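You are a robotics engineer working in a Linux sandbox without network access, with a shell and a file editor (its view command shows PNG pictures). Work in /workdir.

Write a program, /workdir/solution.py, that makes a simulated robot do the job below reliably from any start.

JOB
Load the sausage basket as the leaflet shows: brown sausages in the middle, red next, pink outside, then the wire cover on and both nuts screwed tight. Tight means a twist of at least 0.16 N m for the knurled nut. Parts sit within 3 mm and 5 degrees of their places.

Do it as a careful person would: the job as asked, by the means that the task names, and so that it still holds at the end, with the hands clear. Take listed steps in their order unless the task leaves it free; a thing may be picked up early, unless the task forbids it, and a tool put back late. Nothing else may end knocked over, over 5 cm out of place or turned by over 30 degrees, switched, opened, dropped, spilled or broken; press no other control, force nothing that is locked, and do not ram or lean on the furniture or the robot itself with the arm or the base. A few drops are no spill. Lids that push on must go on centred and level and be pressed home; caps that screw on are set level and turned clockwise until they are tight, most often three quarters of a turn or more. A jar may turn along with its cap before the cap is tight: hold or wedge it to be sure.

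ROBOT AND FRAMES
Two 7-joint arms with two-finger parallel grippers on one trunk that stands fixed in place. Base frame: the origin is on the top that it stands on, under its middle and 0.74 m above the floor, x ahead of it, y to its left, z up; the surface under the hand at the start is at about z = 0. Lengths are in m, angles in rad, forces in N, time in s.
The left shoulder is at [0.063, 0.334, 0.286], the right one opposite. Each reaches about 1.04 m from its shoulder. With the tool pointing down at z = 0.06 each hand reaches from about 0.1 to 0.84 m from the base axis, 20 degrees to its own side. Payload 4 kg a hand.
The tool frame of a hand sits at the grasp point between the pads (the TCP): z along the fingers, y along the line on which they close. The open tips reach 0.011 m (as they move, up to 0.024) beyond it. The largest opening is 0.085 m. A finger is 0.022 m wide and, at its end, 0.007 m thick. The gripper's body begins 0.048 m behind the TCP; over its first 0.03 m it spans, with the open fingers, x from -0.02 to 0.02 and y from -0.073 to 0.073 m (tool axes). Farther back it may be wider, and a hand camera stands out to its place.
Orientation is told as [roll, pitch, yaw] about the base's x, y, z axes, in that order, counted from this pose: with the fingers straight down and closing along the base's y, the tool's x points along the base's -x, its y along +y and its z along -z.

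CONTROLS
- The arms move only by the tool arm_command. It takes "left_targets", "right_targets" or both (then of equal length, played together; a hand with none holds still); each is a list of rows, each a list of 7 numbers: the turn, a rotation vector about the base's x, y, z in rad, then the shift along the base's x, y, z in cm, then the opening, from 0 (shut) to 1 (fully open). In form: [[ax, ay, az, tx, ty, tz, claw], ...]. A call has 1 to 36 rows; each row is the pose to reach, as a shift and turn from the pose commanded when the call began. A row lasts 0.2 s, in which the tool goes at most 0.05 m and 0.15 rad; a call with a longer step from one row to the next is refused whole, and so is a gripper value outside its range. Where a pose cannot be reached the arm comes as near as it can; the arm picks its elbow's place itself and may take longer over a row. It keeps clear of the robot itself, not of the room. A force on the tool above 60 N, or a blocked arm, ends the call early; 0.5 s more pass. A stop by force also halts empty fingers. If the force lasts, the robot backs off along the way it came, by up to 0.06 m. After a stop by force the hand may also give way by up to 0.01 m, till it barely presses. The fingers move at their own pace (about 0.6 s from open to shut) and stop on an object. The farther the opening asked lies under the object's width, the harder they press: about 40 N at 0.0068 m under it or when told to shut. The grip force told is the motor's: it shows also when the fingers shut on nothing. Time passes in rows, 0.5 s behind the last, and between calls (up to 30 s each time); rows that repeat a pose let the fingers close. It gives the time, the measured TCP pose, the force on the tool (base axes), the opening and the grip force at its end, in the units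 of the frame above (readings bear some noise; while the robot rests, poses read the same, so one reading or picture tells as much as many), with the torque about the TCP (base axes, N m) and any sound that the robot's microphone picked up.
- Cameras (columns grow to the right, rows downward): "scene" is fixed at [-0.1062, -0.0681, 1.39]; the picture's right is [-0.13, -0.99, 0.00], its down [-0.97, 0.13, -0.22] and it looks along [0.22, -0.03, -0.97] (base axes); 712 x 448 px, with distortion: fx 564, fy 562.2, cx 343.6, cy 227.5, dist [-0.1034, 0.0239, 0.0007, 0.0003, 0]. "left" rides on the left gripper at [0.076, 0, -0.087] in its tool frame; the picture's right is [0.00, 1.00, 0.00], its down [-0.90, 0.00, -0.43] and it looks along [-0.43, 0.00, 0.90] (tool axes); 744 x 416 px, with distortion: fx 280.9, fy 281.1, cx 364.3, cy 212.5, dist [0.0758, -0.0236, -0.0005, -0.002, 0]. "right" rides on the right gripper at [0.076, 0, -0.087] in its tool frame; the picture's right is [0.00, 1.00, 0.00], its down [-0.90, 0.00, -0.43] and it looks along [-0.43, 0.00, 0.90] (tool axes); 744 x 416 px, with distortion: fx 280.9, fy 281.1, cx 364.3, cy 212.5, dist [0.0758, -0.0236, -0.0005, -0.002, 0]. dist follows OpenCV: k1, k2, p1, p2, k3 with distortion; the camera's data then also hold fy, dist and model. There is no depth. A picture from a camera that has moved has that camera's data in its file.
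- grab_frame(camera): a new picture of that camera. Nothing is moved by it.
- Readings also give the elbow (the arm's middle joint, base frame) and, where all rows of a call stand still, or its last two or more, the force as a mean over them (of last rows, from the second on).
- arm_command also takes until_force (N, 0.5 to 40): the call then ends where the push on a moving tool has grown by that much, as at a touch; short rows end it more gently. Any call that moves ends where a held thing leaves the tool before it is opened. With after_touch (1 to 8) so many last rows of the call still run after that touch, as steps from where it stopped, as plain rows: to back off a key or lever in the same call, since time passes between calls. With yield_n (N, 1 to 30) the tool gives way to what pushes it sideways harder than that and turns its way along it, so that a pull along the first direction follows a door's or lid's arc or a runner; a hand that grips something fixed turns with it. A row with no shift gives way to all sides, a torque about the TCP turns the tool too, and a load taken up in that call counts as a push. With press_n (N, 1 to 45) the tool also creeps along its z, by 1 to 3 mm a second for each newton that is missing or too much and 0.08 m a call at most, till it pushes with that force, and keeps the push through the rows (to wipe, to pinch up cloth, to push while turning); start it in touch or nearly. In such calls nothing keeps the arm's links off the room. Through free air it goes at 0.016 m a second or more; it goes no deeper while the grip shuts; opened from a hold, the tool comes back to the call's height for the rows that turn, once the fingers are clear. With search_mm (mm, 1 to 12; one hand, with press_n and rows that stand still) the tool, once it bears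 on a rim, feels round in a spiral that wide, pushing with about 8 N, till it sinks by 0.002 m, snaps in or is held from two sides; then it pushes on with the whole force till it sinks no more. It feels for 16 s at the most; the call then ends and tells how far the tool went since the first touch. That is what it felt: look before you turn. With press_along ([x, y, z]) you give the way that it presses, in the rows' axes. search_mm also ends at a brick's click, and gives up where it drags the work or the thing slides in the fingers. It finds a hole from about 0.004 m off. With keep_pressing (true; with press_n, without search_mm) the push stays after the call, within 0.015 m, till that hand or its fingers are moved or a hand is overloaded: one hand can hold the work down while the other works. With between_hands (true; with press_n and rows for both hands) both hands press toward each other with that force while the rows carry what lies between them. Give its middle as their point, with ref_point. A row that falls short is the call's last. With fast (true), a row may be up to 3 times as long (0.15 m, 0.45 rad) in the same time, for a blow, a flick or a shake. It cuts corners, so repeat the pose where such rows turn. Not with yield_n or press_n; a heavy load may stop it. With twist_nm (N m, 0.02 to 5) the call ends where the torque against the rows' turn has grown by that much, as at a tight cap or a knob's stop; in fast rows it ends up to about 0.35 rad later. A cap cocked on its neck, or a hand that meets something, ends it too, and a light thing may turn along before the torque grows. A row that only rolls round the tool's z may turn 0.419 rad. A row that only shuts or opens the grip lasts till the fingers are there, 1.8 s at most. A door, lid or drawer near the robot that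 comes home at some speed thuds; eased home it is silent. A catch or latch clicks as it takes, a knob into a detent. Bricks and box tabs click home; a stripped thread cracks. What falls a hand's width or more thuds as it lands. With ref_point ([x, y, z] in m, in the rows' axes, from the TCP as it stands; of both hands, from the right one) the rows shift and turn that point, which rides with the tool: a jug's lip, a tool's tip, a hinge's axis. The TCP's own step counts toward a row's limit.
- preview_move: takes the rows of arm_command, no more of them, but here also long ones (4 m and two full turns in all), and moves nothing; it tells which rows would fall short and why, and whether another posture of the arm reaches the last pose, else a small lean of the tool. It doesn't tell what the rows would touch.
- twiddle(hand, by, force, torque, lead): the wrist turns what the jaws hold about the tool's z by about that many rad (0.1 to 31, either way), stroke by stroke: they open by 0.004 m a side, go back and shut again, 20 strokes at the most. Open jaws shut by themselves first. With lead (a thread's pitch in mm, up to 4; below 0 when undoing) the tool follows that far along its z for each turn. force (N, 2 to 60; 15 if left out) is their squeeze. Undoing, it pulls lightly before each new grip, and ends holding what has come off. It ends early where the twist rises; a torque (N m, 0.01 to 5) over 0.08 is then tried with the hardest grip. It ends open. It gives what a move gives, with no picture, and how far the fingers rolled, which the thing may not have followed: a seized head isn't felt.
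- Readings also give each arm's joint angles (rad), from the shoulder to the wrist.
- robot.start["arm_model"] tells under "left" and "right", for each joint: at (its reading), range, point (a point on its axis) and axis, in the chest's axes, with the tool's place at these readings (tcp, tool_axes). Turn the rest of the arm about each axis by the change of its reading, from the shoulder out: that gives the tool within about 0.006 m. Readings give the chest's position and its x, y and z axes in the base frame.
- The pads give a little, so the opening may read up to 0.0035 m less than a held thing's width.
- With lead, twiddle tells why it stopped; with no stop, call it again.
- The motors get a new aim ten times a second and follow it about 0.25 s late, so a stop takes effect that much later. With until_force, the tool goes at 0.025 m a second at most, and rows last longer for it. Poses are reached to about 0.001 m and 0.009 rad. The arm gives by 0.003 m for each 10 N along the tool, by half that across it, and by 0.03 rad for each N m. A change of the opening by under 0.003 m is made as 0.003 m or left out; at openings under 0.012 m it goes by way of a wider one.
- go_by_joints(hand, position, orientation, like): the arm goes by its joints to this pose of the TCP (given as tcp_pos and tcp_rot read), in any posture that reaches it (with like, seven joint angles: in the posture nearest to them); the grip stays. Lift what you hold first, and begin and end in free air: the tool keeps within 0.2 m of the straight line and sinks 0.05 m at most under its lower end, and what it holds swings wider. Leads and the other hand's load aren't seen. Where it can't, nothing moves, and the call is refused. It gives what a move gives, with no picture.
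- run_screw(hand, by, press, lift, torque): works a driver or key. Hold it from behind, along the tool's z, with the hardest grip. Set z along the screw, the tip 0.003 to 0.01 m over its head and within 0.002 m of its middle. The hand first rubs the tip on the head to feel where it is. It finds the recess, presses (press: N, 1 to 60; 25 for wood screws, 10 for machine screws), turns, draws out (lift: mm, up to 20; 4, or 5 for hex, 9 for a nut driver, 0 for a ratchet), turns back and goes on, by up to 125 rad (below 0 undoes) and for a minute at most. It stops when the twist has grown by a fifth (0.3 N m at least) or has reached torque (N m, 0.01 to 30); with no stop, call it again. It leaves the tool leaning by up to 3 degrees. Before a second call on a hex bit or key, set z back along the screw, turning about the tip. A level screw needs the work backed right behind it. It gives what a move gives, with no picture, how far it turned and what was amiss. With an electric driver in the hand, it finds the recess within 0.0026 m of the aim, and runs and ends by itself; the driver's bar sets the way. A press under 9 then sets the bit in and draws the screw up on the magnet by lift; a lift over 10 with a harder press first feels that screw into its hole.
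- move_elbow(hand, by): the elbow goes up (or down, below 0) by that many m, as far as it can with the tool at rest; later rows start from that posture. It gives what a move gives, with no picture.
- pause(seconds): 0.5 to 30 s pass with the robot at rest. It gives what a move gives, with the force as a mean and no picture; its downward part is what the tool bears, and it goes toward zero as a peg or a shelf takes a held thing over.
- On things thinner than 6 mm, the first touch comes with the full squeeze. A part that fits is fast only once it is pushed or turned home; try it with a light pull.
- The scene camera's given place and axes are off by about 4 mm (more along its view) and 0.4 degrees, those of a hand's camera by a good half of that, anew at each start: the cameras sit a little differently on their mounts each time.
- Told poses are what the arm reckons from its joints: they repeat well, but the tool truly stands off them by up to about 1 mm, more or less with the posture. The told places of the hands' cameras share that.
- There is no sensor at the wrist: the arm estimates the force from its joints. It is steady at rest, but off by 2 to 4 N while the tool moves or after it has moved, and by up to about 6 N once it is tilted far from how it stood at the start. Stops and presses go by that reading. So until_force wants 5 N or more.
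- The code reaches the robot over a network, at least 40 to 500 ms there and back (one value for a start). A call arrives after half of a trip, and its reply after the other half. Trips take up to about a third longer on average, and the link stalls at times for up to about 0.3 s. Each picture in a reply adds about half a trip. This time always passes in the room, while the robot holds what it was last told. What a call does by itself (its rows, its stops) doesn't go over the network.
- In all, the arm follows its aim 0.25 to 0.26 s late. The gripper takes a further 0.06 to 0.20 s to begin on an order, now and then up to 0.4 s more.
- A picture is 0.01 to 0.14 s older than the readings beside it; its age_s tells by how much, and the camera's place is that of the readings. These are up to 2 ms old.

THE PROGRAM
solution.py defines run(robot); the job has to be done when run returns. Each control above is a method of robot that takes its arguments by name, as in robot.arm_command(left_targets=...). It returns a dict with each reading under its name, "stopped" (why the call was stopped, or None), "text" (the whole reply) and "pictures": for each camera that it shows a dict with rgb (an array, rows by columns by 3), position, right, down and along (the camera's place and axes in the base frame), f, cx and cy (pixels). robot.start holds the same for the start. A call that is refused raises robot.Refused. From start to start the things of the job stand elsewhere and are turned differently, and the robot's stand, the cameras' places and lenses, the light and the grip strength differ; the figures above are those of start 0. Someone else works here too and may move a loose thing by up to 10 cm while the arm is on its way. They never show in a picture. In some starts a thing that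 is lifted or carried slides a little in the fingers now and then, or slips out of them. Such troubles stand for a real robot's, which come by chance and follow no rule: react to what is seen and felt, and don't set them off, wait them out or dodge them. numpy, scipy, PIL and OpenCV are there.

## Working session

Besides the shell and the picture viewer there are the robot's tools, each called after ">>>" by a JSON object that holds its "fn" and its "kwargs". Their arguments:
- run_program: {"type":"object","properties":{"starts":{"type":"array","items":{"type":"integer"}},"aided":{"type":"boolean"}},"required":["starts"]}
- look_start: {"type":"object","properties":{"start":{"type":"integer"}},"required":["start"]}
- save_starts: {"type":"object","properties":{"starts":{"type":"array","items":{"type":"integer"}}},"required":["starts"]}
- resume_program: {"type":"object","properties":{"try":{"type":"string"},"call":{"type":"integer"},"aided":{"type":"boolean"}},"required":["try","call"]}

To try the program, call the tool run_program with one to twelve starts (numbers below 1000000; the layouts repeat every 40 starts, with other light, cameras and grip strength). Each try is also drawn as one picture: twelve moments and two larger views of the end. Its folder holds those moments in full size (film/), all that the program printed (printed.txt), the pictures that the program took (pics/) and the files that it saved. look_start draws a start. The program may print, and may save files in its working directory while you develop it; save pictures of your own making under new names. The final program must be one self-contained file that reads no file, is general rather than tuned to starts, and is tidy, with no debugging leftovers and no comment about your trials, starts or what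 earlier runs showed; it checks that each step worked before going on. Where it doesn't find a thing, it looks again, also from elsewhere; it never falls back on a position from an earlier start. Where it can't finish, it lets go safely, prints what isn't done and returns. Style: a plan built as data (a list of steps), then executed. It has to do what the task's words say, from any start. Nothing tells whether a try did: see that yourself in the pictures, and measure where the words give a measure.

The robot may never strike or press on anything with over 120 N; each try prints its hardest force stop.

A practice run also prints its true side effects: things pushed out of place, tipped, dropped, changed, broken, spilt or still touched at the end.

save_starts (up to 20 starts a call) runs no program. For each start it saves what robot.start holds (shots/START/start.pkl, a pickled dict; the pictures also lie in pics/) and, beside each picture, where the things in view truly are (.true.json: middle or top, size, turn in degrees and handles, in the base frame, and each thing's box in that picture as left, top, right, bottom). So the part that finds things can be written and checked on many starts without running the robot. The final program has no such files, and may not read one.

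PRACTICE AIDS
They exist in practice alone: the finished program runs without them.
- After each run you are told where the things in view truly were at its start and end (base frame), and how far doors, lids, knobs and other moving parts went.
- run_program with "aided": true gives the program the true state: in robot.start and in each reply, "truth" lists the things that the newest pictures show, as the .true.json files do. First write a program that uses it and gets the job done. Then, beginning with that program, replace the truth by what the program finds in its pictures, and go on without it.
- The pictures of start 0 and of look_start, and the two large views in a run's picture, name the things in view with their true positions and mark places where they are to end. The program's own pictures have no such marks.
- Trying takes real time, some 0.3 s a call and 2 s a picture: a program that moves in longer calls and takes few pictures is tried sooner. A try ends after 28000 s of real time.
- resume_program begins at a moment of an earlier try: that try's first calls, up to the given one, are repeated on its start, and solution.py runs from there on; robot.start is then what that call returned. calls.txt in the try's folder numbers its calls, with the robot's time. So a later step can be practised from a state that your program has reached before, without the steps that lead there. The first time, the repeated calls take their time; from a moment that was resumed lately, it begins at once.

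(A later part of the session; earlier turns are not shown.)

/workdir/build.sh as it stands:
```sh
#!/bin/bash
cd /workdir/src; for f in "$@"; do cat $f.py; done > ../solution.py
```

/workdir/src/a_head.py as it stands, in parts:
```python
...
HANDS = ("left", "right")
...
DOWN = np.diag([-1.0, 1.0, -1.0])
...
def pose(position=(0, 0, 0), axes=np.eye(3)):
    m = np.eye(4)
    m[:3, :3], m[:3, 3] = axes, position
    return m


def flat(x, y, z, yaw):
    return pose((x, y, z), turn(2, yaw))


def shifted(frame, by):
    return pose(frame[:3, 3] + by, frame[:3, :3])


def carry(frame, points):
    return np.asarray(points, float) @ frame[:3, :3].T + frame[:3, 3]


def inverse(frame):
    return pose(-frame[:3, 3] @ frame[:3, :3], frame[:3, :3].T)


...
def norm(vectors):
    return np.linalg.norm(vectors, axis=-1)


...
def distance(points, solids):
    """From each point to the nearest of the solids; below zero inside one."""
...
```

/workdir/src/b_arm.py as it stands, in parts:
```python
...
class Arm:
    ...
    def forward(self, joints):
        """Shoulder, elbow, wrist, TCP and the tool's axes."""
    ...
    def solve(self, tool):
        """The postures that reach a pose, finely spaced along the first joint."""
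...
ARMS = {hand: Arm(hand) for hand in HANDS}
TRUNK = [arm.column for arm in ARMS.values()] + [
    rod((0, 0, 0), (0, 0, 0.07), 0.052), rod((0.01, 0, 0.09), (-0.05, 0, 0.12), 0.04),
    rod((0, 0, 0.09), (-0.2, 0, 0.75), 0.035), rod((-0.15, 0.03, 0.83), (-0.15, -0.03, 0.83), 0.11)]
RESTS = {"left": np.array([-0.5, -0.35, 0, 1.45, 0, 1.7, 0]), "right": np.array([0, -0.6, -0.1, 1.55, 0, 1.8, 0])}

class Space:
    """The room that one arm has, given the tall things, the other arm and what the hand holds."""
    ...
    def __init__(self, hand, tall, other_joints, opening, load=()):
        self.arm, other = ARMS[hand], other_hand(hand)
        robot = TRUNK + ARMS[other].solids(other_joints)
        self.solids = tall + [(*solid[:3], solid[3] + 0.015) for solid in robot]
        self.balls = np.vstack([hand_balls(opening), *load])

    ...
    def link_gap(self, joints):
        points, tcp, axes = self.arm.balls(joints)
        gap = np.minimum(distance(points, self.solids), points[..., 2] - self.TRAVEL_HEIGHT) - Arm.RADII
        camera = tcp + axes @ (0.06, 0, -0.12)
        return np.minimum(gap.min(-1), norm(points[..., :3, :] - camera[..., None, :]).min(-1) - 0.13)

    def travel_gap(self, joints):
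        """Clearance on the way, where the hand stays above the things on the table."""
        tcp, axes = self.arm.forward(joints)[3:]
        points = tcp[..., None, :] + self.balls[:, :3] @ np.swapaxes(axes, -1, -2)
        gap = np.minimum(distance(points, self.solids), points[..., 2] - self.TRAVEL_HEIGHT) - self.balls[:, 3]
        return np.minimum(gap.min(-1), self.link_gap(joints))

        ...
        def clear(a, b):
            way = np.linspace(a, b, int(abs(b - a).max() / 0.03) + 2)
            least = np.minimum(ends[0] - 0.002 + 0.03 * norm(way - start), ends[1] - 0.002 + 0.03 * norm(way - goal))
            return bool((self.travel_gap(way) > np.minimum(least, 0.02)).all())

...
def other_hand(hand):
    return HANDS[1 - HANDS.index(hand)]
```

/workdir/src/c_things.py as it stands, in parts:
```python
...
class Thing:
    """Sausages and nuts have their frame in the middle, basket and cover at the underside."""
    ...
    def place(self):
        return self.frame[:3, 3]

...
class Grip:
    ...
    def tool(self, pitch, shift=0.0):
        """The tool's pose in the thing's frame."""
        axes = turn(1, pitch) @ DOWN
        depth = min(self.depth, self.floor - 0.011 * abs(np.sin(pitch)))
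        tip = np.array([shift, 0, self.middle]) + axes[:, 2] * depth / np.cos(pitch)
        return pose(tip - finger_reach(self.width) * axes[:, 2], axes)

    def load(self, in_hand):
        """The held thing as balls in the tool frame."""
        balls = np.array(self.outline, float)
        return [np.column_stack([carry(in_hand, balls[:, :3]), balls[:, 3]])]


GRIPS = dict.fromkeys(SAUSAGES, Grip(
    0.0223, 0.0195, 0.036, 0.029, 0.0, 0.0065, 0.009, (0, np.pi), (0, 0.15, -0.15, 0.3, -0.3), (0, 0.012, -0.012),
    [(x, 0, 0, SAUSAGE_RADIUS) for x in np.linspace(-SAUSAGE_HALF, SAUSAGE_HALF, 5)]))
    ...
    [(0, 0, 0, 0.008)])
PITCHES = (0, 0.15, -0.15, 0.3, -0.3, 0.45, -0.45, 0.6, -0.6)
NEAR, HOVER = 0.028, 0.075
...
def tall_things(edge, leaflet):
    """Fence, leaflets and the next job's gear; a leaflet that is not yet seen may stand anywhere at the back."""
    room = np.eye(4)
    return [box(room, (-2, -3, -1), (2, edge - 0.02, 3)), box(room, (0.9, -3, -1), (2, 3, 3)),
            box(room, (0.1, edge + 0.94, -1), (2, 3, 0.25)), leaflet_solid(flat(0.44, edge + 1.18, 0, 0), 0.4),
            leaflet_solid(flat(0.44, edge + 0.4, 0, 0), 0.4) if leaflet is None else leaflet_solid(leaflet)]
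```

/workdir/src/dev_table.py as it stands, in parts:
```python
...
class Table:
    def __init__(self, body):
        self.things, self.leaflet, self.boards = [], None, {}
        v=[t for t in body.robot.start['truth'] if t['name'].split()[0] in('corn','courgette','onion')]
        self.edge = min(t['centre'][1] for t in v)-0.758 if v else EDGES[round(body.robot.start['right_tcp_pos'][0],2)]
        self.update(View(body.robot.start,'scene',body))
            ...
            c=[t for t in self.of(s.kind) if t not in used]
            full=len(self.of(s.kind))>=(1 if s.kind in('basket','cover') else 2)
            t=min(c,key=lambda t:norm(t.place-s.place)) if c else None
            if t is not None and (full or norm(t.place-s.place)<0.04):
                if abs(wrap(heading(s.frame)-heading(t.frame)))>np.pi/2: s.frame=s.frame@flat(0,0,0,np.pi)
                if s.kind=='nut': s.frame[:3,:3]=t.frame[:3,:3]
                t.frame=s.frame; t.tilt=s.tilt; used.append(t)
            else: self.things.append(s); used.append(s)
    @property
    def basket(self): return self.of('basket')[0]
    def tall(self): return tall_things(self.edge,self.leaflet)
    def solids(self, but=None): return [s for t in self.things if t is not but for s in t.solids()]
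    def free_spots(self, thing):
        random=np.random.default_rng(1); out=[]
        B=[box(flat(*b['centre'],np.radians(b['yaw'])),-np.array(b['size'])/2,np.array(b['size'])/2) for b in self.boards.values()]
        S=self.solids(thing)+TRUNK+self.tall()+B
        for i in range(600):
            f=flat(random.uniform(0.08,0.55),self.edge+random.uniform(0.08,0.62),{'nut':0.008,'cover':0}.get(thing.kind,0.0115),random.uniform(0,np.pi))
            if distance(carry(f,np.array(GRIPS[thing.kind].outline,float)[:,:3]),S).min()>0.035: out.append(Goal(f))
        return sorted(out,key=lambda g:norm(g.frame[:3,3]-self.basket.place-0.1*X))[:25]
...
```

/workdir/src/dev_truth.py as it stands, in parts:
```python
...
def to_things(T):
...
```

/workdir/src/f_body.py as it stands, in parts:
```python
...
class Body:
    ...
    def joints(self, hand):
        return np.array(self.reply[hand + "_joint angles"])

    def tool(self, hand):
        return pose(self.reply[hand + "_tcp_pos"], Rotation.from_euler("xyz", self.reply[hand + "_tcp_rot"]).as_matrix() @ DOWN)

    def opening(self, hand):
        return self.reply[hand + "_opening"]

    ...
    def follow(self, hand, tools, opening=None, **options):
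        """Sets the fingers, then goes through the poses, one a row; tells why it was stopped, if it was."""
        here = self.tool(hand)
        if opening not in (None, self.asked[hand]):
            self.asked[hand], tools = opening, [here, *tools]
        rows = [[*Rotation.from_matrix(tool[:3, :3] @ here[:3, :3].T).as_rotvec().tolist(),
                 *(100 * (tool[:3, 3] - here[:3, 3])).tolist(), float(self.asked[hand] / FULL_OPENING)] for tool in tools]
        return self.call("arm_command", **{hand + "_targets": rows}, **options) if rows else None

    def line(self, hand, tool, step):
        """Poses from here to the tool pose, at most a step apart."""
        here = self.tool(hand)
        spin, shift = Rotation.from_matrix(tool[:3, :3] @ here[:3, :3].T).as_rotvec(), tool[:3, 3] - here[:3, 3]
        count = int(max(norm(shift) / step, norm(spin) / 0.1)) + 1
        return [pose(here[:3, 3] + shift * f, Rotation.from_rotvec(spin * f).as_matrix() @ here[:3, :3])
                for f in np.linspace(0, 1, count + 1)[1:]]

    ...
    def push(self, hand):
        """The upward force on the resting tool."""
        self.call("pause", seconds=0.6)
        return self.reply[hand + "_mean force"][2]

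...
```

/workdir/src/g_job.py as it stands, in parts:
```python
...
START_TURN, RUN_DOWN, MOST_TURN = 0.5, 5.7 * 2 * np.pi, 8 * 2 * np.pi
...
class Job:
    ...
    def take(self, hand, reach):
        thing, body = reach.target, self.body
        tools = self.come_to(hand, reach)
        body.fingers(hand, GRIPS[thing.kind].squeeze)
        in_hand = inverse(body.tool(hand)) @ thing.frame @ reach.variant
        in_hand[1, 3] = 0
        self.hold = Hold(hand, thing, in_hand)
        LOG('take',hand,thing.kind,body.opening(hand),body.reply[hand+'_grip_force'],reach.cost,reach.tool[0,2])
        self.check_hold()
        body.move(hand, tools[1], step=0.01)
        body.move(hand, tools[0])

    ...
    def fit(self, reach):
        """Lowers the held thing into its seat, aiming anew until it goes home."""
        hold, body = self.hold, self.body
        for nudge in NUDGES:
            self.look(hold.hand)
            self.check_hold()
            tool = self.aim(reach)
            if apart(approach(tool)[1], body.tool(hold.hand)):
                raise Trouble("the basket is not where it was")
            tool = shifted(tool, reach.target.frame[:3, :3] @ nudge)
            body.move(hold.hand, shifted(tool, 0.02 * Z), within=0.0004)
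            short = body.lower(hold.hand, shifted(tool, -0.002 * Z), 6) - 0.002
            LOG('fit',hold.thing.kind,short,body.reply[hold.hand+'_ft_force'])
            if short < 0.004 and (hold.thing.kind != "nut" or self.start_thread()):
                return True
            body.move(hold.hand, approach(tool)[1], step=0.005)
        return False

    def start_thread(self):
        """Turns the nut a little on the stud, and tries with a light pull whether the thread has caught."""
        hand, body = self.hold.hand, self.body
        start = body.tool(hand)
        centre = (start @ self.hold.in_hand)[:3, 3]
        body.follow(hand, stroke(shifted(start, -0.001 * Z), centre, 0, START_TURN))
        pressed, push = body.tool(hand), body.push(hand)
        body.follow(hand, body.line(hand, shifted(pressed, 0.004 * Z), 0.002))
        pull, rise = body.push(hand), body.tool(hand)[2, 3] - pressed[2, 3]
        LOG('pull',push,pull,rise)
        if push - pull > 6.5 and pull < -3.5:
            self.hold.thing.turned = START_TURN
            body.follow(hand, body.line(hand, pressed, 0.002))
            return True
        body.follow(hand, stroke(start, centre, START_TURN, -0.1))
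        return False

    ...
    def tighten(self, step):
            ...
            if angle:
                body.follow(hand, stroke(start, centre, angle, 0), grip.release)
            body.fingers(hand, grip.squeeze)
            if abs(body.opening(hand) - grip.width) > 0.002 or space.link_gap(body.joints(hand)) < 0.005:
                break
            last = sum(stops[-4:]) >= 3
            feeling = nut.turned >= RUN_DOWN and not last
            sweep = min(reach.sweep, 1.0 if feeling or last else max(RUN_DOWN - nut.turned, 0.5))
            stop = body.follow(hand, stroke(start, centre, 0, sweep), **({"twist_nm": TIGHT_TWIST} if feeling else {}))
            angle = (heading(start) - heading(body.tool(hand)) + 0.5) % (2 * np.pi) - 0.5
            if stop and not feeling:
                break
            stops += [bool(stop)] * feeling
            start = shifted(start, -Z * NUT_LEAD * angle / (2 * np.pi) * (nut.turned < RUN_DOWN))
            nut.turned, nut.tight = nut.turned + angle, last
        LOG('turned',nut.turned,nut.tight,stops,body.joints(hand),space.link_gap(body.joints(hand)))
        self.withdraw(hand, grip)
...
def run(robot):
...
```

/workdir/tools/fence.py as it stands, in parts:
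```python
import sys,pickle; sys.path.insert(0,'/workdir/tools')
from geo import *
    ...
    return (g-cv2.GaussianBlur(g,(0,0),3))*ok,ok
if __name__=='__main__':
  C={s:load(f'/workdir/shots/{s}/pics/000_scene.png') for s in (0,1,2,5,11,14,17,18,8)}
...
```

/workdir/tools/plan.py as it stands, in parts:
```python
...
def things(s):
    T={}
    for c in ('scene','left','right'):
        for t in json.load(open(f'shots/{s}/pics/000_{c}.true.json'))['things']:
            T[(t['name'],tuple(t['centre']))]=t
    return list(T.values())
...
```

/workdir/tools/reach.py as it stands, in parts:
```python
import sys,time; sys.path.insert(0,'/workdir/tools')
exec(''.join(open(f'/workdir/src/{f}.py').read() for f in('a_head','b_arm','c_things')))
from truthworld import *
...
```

>>> {"fn": "run_program", "kwargs": {"starts": [4,2,8], "aided": true}}

```text
start 4: the program crashed; ended at 399 s after 236 calls; force stops 0; side effects: sb nut0 is still touched; picture: runs/020_start4/film.png
truly, at the start (base frame, m): sausage basket middle [0.211, -0.408, 0.026], turned -95.0 degrees; pork sausage middle [0.288, -0.114, 0.016], turned -83.0 degrees; chorizo sausage middle [0.051, -0.156, 0.017], turned 60.0 degrees; beef sausage middle [0.163, -0.167, 0.02], turned 4.0 degrees; beef sausage middle [0.217, -0.656, 0.02], turned -1.0 degrees; chorizo sausage middle [0.157, -0.649, 0.02], turned -6.0 degrees; pork sausage middle [0.07, -0.662, 0.02], turned 6.0 degrees; wire cover middle [0.364, -0.45, 0.022], turned -89.0 degrees; knurled nut middle [0.407, -0.253, 0.008], turned -48.0 degrees; knurled nut middle [0.052, -0.406, 0.008], turned 168.0 degrees; courgette slice middle [0.356, -0.022, 0.022], turned -130.0 degrees; corn wheel middle [0.356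, 0.053, 0.023], turned -170.0 degrees; meat board middle [0.157, -0.649, 0.004], turned -96.0 degrees; leaflet middle [0.564, 0.255, 0.133], turned -90.0 degrees; onion slice middle [0.356, 0.128, 0.02], turned 150.0 degrees; corn wheel middle [0.28, -0.022, 0.023], turned 110.0 degrees
truly, at the end (base frame, m): sausage basket middle [0.21, -0.405, 0.026], turned -95.0 degrees; pork sausage middle [0.218, -0.311, 0.026], turned -95.0 degrees; chorizo sausage middle [0.217, -0.349, 0.026], turned 85.0 degrees; beef sausage middle [0.209, -0.424, 0.026], turned -95.0 degrees; beef sausage middle [0.212, -0.386, 0.026], turned -95.0 degrees; chorizo sausage middle [0.205, -0.461, 0.026], turned -95.0 degrees; pork sausage middle [0.201, -0.499, 0.026], turned -95.0 degrees; wire cover middle [0.21, -0.405, 0.061], turned -95.0 degrees; knurled nut middle [0.2, -0.531, 0.056], turned -35.0 degrees; knurled nut middle [0.052, -0.406, 0.008], turned 168.0 degrees; meat board middle [0.156, -0.649, 0.004], turned -97.0 degrees; leaflet middle [0.553, -0.431, 0.133], turned -93.0 degrees; meat board middle [0.162, -0.168, 0.004], turned -85.0 degrees
TROUBLE 340.4 nuts started on the studs no hand gets the nut to the basket
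TROUBLE 340.4 nuts started on the studs no hand gets the nut to the basket
TROUBLE 340.4 nuts started on the studs no hand gets the nut to the basket
TROUBLE 340.4 nuts started on the studs no hand gets the nut to the basket
TROUBLE 340.4 nuts started on the studs no hand gets the nut to the basket
Traceback (most recent call last):
  File "solution.py", line 939, in run
    step.action(job, step)
    ~~~~~~~~~~~^^^^^^^^^^^
  File "solution.py", line 864, in tighten
    stops += [bool(stop)] * feeling
             ~~~~~~~~~~~~~^~~~~~~~~
TypeError: can't multiply sequence by non-int of type 'numpy.bool'

start 2: the program ran to its end; ended at 197 s after 94 calls; force stops 0; side effects: none; picture: runs/020_start2/film.png
truly, at the start (base frame, m): sausage basket middle [0.225, -0.014, 0.026], turned -91.0 degrees; pork sausage middle [0.414, 0.245, 0.017], turned 86.0 degrees; chorizo sausage middle [0.198, 0.209, 0.018], turned 81.0 degrees; beef sausage middle [0.301, 0.244, 0.02], turned 0.0 degrees; beef sausage middle [0.305, -0.294, 0.02], turned 5.0 degrees; chorizo sausage middle [0.245, -0.294, 0.02], turned 0.0 degrees; pork sausage middle [0.022, -0.16, 0.012], turned 28.0 degrees; wire cover middle [0.365, -0.02, 0.022], turned -90.0 degrees; knurled nut middle [0.128, 0.155, 0.008], turned 21.0 degrees; knurled nut middle [0.254, -0.188, 0.008], turned -179.0 degrees; leaflet middle [0.541, -0.034, 0.133], turned -92.0 degrees; meat board middle [0.245, -0.294, 0.004], turned -90.0 degrees; meat board middle [0.301, 0.244, 0.004], turned -90.0 degrees; courgette slice middle [0.356, 0.378, 0.022], turned -130.0 degrees; corn wheel middle [0.28, 0.378, 0.023], turned 110.0 degrees
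truly, at the end (base frame, m): sausage basket middle [0.225, -0.014, 0.026], turned -91.0 degrees; pork sausage middle [0.414, 0.245, 0.017], turned 86.0 degrees; chorizo sausage middle [0.198, 0.209, 0.018], turned 81.0 degrees; beef sausage middle [0.301, 0.244, 0.02], turned 0.0 degrees; beef sausage middle [0.305, -0.294, 0.02], turned 5.0 degrees; chorizo sausage middle [0.245, -0.294, 0.02], turned 0.0 degrees; pork sausage middle [0.022, -0.16, 0.012], turned 28.0 degrees; wire cover middle [0.225, -0.014, 0.061], turned -91.0 degrees; knurled nut middle [0.128, 0.155, 0.008], turned 21.0 degrees; knurled nut middle [0.223, -0.141, 0.057], turned 160.0 degrees
TROUBLE 35.0 brown sausages in the middle no clear way for the arm
TROUBLE 35.0 brown sausages in the middle no clear way for the arm
TROUBLE 35.0 brown sausages in the middle no clear way for the arm
TROUBLE 35.0 brown sausages in the middle no clear way for the arm
TROUBLE 35.0 brown sausages in the middle no clear way for the arm
TROUBLE 35.0 brown sausages in the middle no clear way for the arm
TROUBLE 35.0 red sausages next to them no clear way for the arm
TROUBLE 35.0 red sausages next to them no clear way for the arm
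TROUBLE 35.0 red sausages next to them no clear way for the arm
TROUBLE 35.0 red sausages next to them no clear way for the arm
TROUBLE 35.0 red sausages next to them no clear way for the arm
TROUBLE 35.0 red sausages next to them no clear way for the arm
TROUBLE 35.0 pink sausages outside no clear way for the arm
TROUBLE 35.0 pink sausages outside no clear way for the arm
TROUBLE 35.0 pink sausages outside no clear way for the arm
TROUBLE 35.0 pink sausages outside no clear way for the arm
TROUBLE 35.0 pink sausages outside no clear way for the arm
TROUBLE 35.0 pink sausages outside no clear way for the arm
TROUBLE 75.6 wire cover on the studs stopped in row 4 (left hand): the held thing left the tool; the commanded pose is now the measured one
the cover is not in the fingers
TROUBLE 181.7 nuts started on the studs no clear way for the arm
TROUBLE 181.7 nuts started on the studs no clear way for the arm
TROUBLE 181.7 nuts started on the studs no clear way for the arm
TROUBLE 181.7 nuts started on the studs no clear way for the arm
TROUBLE 181.7 nuts started on the studs no clear way for the arm
TROUBLE 181.7 nuts screwed tight no hand can turn the nut
TROUBLE 181.7 nuts screwed tight no hand can turn the nut
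TROUBLE 181.7 nuts screwed tight no hand can turn the nut
TROUBLE 181.7 nuts screwed tight no hand can turn the nut
TROUBLE 181.7 nuts screwed tight no hand can turn the nut
TROUBLE 181.7 nuts screwed tight no hand can turn the nut
END ['brown sausages in the middle', 'red sausages next to them', 'pink sausages outside', 'nuts started on the studs', 'nuts screwed tight']

start 8: the program crashed; ended at 494 s after 321 calls; force stops 0; side effects: sb nut0 is still touched; picture: runs/020_start8/film.png
truly, at the start (base frame, m): sausage basket middle [0.198, -0.27, 0.026], turned -92.0 degrees; pork sausage middle [0.283, -0.05, 0.02], turned 177.0 degrees; chorizo sausage middle [0.167, 0.011, 0.02], turned 17.0 degrees; beef sausage middle [0.235, -0.032, 0.02], turned 0.0 degrees; beef sausage middle [0.292, -0.543, 0.02], turned 6.0 degrees; chorizo sausage middle [0.232, -0.544, 0.02], turned 1.0 degrees; pork sausage middle [0.165, -0.516, 0.02], turned -154.0 degrees; wire cover middle [0.395, -0.193, 0.022], turned -90.0 degrees; knurled nut middle [0.369, 0.024, 0.008], turned 2.0 degrees; knurled nut middle [0.394, -0.417, 0.008], turned 156.0 degrees; courgette slice middle [0.356, 0.128, 0.022], turned -130.0 degrees; meat board middle [0.235, -0.032, 0.004], turned -90.0 degrees; corn wheel middle [0.28, 0.128, 0.023], turned 110.0 degrees; leaflet middle [0.562, -0.296, 0.133], turned -89.0 degrees; corn wheel middle [0.356, 0.203, 0.023], turned -170.0 degrees; onion slice middle [0.204, 0.128, 0.02], turned -10.0 degrees
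truly, at the end (base frame, m): sausage basket middle [0.196, -0.266, 0.026], turned -92.0 degrees; pork sausage middle [0.197, -0.171, 0.026], turned 88.0 degrees; chorizo sausage middle [0.198, -0.209, 0.026], turned 89.0 degrees; beef sausage middle [0.196, -0.247, 0.026], turned 89.0 degrees; beef sausage middle [0.196, -0.284, 0.026], turned -92.0 degrees; chorizo sausage middle [0.194, -0.323, 0.026], turned -91.0 degrees; pork sausage middle [0.193, -0.361, 0.026], turned -92.0 degrees; wire cover middle [0.196, -0.265, 0.061], turned -92.0 degrees; knurled nut middle [0.2, -0.139, 0.056], turned 1.0 degrees; knurled nut middle [0.192, -0.393, 0.057], turned 106.0 degrees; meat board middle [0.235, -0.032, 0.004], turned -90.0 degrees; onion slice middle [0.204, 0.128, 0.02], turned -10.0 degrees; corn wheel middle [0.28, 0.128, 0.023], turned 110.0 degrees; courgette slice middle [0.356, 0.128, 0.022], turned -130.0 degrees; vegetable board middle [0.28, 0.203, 0.004], turned -90.0 degrees; corn wheel middle [0.356, 0.203, 0.023], turned -170.0 degrees
relay [ 0.3036 -0.3898  0.0115]
Traceback (most recent call last):
  File "solution.py", line 939, in run
    step.action(job, step)
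    ~~~~~~~~~~~^^^^^^^^^^^
  File "solution.py", line 864, in tighten
    stops += [bool(stop)] * feeling
             ~~~~~~~~~~~~~^~~~~~~~~
TypeError: can't multiply sequence by non-int of type 'numpy.bool'
```

```bash
cd /workdir; grep -v TROUBLE runs/020_start4/log.txt | cut -c1-150; echo; cat runs/020_start8/log.txt | cut -c1-150; grep -v TROUBLE runs/020_start2/log.txt
```

```text
take right brown 0.022 7.8 0.1028 0.5646
fit brown -0.0001 [1.1, 2.6, 0.0]
take right brown 0.022 11.6 0.9425 0.435
fit brown -0.0002 [-0.2, 2.5, 1.0]
take left red 0.0231 16.7 0.6677 0.2955
fit red 0.001 [2.1, -0.1, 3.1]
take right red 0.0227 17.2 0.7131 0.1494
fit red -0.0005 [0.0, 0.2, 2.3]
take left pink 0.0217 9.1 0.0615 0.2955
fit pink 0.0015 [-2.2, -1.0, 3.3]
take right pink 0.022 8.7 0.8556 0.1494
fit pink -0.0008 [-0.4, 0.7, 1.1]
take right cover 0.0178 43.9 0.1645 0.5646
fit cover -0.0006 [-0.9, 0.0, 2.2]
take right nut 0.0241 43.8 0.0392 0.2955
fit nut -0.0004 [0.5, -0.1, 1.5]
pull 3.87 -8.67 0.0004
tighten right 3.0 0.2955 1.7286 [-0.9929  0.2109 -0.5178  2.1967  0.415   0.9869  0.6613]

take left brown 0.0227 6.3 0.3602 0.2955
fit brown -0.0001 [-0.1, 1.1, 2.9]
take right brown 0.0227 6.5 1.0227 0.435
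fit brown -0.0007 [-0.8, 1.3, 2.0]
take left red 0.0227 7.2 0.0617 0.2955
fit red -0.0001 [0.2, 2.7, 3.6]
take right red 0.0237 8.5 1.3115 0.435
fit red -0.0003 [1.9, 1.4, -3.3]
take left pink 0.0224 4.7 0.0614 0.0
fit pink 0.0019 [-2.0, -2.7, 2.5]
relay [ 0.3036 -0.3898  0.0115]
take right pink 0.0227 7.0 1.1713 0.1494
take right pink 0.0224 5.3 0.8641 0.435
fit pink -0.0004 [0.4, -1.0, 0.0]
take left cover 0.0179 21.5 0.0941 -0.435
fit cover 0.0 [-1.2, 0.2, 4.5]
take left nut 0.025 21.0 0.0426 -0.1494
fit nut 0.0007 [-1.0, 1.7, 5.7]
pull 7.63 -1.42 0.0001
fit nut -0.0007 [-1.2, -0.2, 1.3]
pull 3.63 -8.03 0.0
take left nut 0.025 21.6 0.0311 -0.5646
fit nut 0.0006 [-1.7, 3.5, 5.6]
pull 5.94 0.15 0.0
fit nut 0.0011 [-2.0, 4.7, 5.6]
pull 6.15 1.2 0.0
fit nut 0.002 [-1.3, 2.2, 2.0]
pull 3.02 -5.3 0.0
tighten left 3.0 -0.1494 1.0868 [ 1.7297  0.4716  0.6108  1.7811 -0.3373  0.8393  0.0852]
take left cover 0.0181 43.0 0.058 0.0
take left cover 0.0181 42.8 0.003 0.0
fit cover 0.0001 [-1.6, -0.5, -2.8]
take left nut 0.0248 43.0 0.0174 -0.1494
fit nut -0.0002 [-1.5, -0.8, 2.1]
pull 5.29 -2.17 0.0
fit nut -0.0004 [-1.4, 0.0, 2.6]
pull 4.91 -5.26 0.0
END ['brown sausages in the middle', 'red sausages next to them', 'pink sausages outside', 'nuts started on the studs', 'nuts screwed tight']
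```

```bash
cd /workdir; cat > tools/mock.py <<'E'
"""kinematics-only stand-in for the robot, to exercise the planner"""
import sys,time,os; sys.path.insert(0,'/workdir/tools')
SRC=os.environ.get('SRC','a_head b_arm c_things f_body dev_truth g_job').split()
exec(''.join(open(f'/workdir/src/{f}.py').read() for f in SRC))
import pickle,json
from plan import things as T0
from fence import edge as true_edge
np.set_printoptions(precision=3,suppress=True,linewidth=200)
NOTES=[]
def LOG(*a):
    if a[0]=='TROUBLE': NOTES.append('['+str(a[-1])+']')
    if a[0]=='relay': NOTES.append('relay')
    if a[0]=='tighten': NOTES.append(f'T{a[1][0]}{a[2]}/{-a[3]:.2f}')
    if a[0]=='take': NOTES.append(f'{a[2][0]}{a[1][0]}{-a[6]:+.1f}/{a[5]:.1f}')
    if a[0]=='END' and a[1]: NOTES.append(f'FAIL{a[1]}')
def DEBUG(*a): pass
class Mock:
    class Refused(Exception): pass
    def __init__(s,n,seed):
        st=pickle.load(open(f'/workdir/shots/{n%40}/start.pkl','rb')); s.q={h:np.array(st[h+'_joint angles']) for h in HANDS}; s.o=dict.fromkeys(HANDS,0.085)
        s.things,leaf=to_things(T0(n%40)); s.edge=true_edge(n%40); leaf=[l for l in leaf if l[1,3]<s.edge+0.8]
        B=[t for t in s.things if t.kind=='basket'][0]; s.leaf=leaf[0] if leaf else flat(0.52,B.place[1],0,0)
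        s.boards=[t for t in T0(n%40) if t['name']=='meat board']
        rnd=np.random.default_rng(n); s.held=None; s.t=0; s.calls=0; s.mingap=1; s.far=0
        for k,c in dict(brown=2,red=2,pink=2,nut=2).items():
            while len([t for t in s.things if t.kind==k])<c: s.things.append(Thing(k,flat(rnd.uniform(0.1,0.3),s.edge+0.06,0.008 if k=='nut' else 0.0115,0)))
        if n>=40:
            for t in rnd.permutation(s.things)[:4]:
                for _ in range(30):
                    f=shifted(t.frame,[*rnd.uniform(-0.07,0.07,2),0]); g=Thing(t.kind,f); P=np.vstack([carry(pose(c,a),[[0,0,0],h,-h,h*[1,-1,1],h*[-1,1,1]]) for c,a,h,r in g.solids()])
                    S=[x for u in s.things if u is not t for x in u.solids()]+TRUNK+tall_things(s.edge,s.leaf)
                    if distance(P,S).min()>0.028 and P[:,0].min()>-0.05 and P[:,1].max()<s.edge+0.7 and P[:,1].min()>s.edge+0.02: t.frame=f; break
        s.start=s.rep()
    def rep(s,stop=None):
        r=dict(stopped=stop,time=s.t); s.calls+=1
        for h in HANDS:
            T=ARMS[h].tool(s.q[h]); r.update({h+'_joint angles':list(s.q[h]),h+'_tcp_pos':T[:3,3],h+'_tcp_rot':Rotation.from_matrix(T[:3,:3]@DOWN).as_euler('xyz'),h+'_opening':s.o[h],h+'_grip_force':0,h+'_ft_force':0})
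            r[h+'_mean force']=[0,0,-8 if getattr(s,'pulled',0) else 0]
            if s.held and s.held[0]==h: s.held[1].frame=T@s.held[2]; s.far=max(s.far,T[2,3])
        return r
    def go_by_joints(s,hand,position,orientation,like):
        s.t+=1.9+2.45*abs(np.array(like)-s.q[hand]).max(); s.q[hand]=np.array(like); return s.rep()
    def pause(s,seconds): return s.rep()
    def grab_frame(s,camera): return {}
    def arm_command(s,**k):
        h=[h for h in HANDS if h+'_targets' in k][0]; A=ARMS[h]; T=A.tool(s.q[h]); rows=k[h+'_targets']; assert len(rows)<=36,len(rows); last=np.zeros(6)
        for r in rows:
            r=np.array(r); assert norm(r[3:6]-last[3:6])<=5 and norm((Rotation.from_rotvec(r[:3])*Rotation.from_rotvec(last[:3]).inv()).as_rotvec())<=0.15; last=r
            G=pose(T[:3,3]+r[3:6]/100,Rotation.from_rotvec(r[:3]).as_matrix()@T[:3,:3]); q=s.q[h].copy()
            def err(q):
                F=A.tool(q); return np.r_[G[:3,3]-F[:3,3],0.3*Rotation.from_matrix(G[:3,:3]@F[:3,:3].T).as_rotvec()]
            for it in range(6):
                e=err(q)
                if norm(e)<5e-5: break
                p,R=A.forward(q+1e-4*np.eye(7))[3:]; F=A.tool(q); J=np.hstack([p-F[:3,3],0.3*Rotation.from_matrix(R@F[:3,:3].T).as_rotvec()]).T/1e-4
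                q=np.clip(q+J.T@np.linalg.solve(J@J.T+1e-5*np.eye(6),e),A.LOW,A.HIGH)
            s.q[h]=q; s.t+=0.2; o=r[6]*0.085
            if s.held and s.held[0]==h and o>GRIPS[s.held[1].kind].width: s.held=None
            if not s.held and o<0.021:
                tip=carry(A.tool(q),0.02*Z); t=min([t for t in s.things if t.kind!='basket'],key=lambda t:norm(carry(t.frame,GRIPS[t.kind].middle*Z)-tip))
                s.held=(h,t,inverse(A.tool(q))@t.frame)
            s.o[h]=GRIPS[s.held[1].kind].width if s.held and s.held[0]==h else o
        s.pulled=rows[-1][5]>0.3; s.t+=0.5
        s.mingap=min(s.mingap,Space(h,tall_things(s.edge,s.leaf),s.q[other_hand(h)],0.03).link_gap(s.q[h]))
        return s.rep('twist' if 'twist_nm' in k else None)
class View:
    def __init__(s,*a): pass
class Table:
    def __init__(s,body):
        m=body.robot; s.things,s.edge,s.leaflet,s.boards=m.things,m.edge,m.leaf,dict(enumerate(m.boards))
    def update(s,*a,**k): pass
    def of(s,k): return [t for t in s.things if t.kind==k]
src=open('/workdir/src/dev_table.py').read(); exec('class _T:\n'+src[src.index('    @property'):src.index('EDGES=')])
for k in('basket','tall','solids','free_spots'): setattr(Table,k,_T.__dict__[k])
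if __name__=='__main__':
  for n in map(int,sys.argv[1:]):
    NOTES.clear(); m=Mock(n,0); t0=time.time(); run(m); N=[x for i,x in enumerate(NOTES) if i==0 or x!=NOTES[i-1]]
    print(n,f'{m.edge:.2f} cpu{time.time()-t0:.0f} sim{m.t:.0f} gap{m.mingap:.3f} hi{m.far:.2f}',' '.join(N).replace('+0.0','').replace('-0.0','').replace('0.','.'),flush=True)
E
sed -i 's/stops += \[bool(stop)\] \* feeling/stops += [bool(stop)] if feeling else []/' src/g_job.py
export OMP_NUM_THREADS=1 OPENBLAS_NUM_THREADS=1; python tools/mock.py 2 4 0
```

```text
2 -0.38 cpu38 sim97 gap0.001 hi0.19 [no clear way for the arm] cl/.1 nl+.1/.0 [no clear way for the arm] [no hand can turn the nut] FAIL['brown sausages in the middle', 'red sausages next to them', 'pink sausages outside', 'nuts started on the studs', 'nuts screwed tight']
4 -0.78 cpu126 sim503 gap0.057 hi0.19 br-.6/.1 br-.4/.9 rl-.3/.7 rr-.1/.7 pl-.3/.1 pr/.4 cr-.4/.1 nr-.3/.1 [no hand gets the nut to the basket] Tr3.0/-.30 [no hand can turn the nut] FAIL['nuts started on the studs', 'nuts screwed tight']
0 -0.48 cpu7 sim699 gap0.059 hi0.23 br/.1 bl+.3/.4 rr-.1/.1 rl-.6/.2 pr/.1 pl-.4/1.2 cl/.0 nl/.1 nl+.3/.0 Tr3.0/0 Tl3.0/-.30
```

```bash
cd /workdir; python - <<'E'
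s=open('src/b_arm.py').read()
s=s.replace('"right": np.array([0, -0.6, -0.1, 1.55, 0, 1.8, 0])','"right": np.array([-0.3, -0.8, -0.4, 1.45, 0, 1.85, 0])')
s=s.replace('''        robot = TRUNK + ARMS[other].solids(other_joints)
        self.solids = tall + [(*solid[:3], solid[3] + 0.015) for solid in robot]
''','''        self.solids = tall + TRUNK + [(*solid[:3], solid[3] + 0.015) for solid in ARMS[other].solids(other_joints)]
''')
open('src/b_arm.py','w').write(s)
s=open('src/c_things.py').read()
s=s.replace("0.6, -0.6)","0.6, -0.6, 0.8, -0.8)")
open('src/c_things.py','w').write(s)
s=open('src/g_job.py').read()
a=s.index("        pressed, push = body.tool(hand)"); b=s.index("            self.hold.thing.turned = START_TURN")
s=s[:a]+'''        heights = []
        for lift in (0.0025, 0.0025):
            body.follow(hand, body.line(hand, shifted(body.tool(hand), lift * Z), 0.002))
            heights.append(body.tool(hand)[2, 3])
        LOG('pull',heights[0]-start[2,3],heights[1]-heights[0],body.reply[hand+'_ft_force'])
        if heights[1] - heights[0] < 0.0013:
'''+s[b:]
s=s.replace("            body.follow(hand, body.line(hand, pressed, 0.002))\n","            body.follow(hand, [shifted(body.tool(hand), -0.0025 * Z)])\n")
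open('src/g_job.py','w').write(s)
s=open('tools/mock.py').read()
s=s.replace("            G=pose(T[:3,3]+r[3:6]/100,","            if s.held and s.held[1].kind=='nut' and abs(rows[-1][5]-0.25)<0.01: r[5]=0\n            G=pose(T[:3,3]+r[3:6]/100,")
open('tools/mock.py','w').write(s)
E
python - <<'E'
exec(open('src/a_head.py').read()+open('src/b_arm.py').read()+open('src/c_things.py').read())
np.set_printoptions(precision=3,suppress=True,linewidth=200)
for q in ([-0.3, -0.8, -0.4, 1.45, 0, 1.85, 0],[0.3, -0.8, 0.4, 1.45, 0, 1.85, 0],[0.3, -0.8, -0.4, 1.45, 0, 1.85, 0],[-0.3, -0.8, 0.4, 1.45, 0, 1.85, 0],[0.3, -0.8, 0.25, 1.45, 0, 1.85, 0],[-0.3, -0.8, -0.25, 1.45, 0, 1.85, 0]):
    q=np.array(q);print(q,ARMS['right'].forward(q)[1:4],Space('right',tall_things(-0.38,None),RESTS['left'],0.085).travel_gap(q))
E
```

```text
[-0.3  -0.8  -0.4   1.45  0.    1.85  0.  ] (array([-0.232, -0.24 ,  0.575]), array([-0.03 , -0.175,  0.808]), array([ 0.143, -0.248,  0.563])) 0.017016080021203098
[ 0.3  -0.8   0.4   1.45  0.    1.85  0.  ] (array([-0.225, -0.418,  0.583]), array([-0.024, -0.483,  0.815]), array([ 0.15 , -0.409,  0.57 ])) -0.14503058535951724
[ 0.3  -0.8  -0.4   1.45  0.    1.85  0.  ] (array([-0.232, -0.42 ,  0.575]), array([-0.102, -0.253,  0.808]), array([ 0.083, -0.216,  0.563])) -0.09014744186371265
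[-0.3  -0.8   0.4   1.45  0.    1.85  0.  ] (array([-0.225, -0.242,  0.583]), array([-0.096, -0.409,  0.815]), array([ 0.09 , -0.446,  0.57 ])) -0.11189372620541024
[ 0.3  -0.8   0.25  1.45  0.    1.85  0.  ] (array([-0.226, -0.418,  0.581]), array([-0.028, -0.437,  0.825]), array([ 0.146, -0.371,  0.578])) -0.09941490486290311
[-0.3  -0.8  -0.25  1.45  0.    1.85  0.  ] (array([-0.23 , -0.239,  0.577]), array([-0.032, -0.22 ,  0.82 ]), array([ 0.142, -0.287,  0.573])) 0.05018447759914958
```

```bash
cd /workdir && ls && ls src tools runs && wc -l src/* && cat build.sh && cat src/a_head.py src/b_arm.py
```

```text
build.sh
pics
runs
shots
solution.py
src
start0
tmp
tools
runs:
002_start1
004_start0
005_start0
006_start0
007_start0
008_start0
009_start0
010_start0
011_start0
011_start13
012_start13
013_start13
014_start13
015_start13
016_start13
017_start13
018_start13
019_start13
020_start2
020_start4
020_start8

src:
a_head.py
b_arm.py
c_things.py
dev_log.py
dev_table.py
dev_truth.py
exp3.py
exp4.py
f_body.py
g_job.py
kin0.py
old

tools:
col.py
fence.py
geo.py
grid.py
mock.py
mont.py
plan.py
reach.py
tab.py
truthworld.py
    100 src/a_head.py
    171 src/b_arm.py
    154 src/c_things.py
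     12 src/dev_log.py
     43 src/dev_table.py
     13 src/dev_truth.py
     20 src/exp3.py
     22 src/exp4.py
     85 src/f_body.py
    368 src/g_job.py
     37 src/kin0.py
      0 src/old
   1025 totalwc: src/old: Is a directory
```

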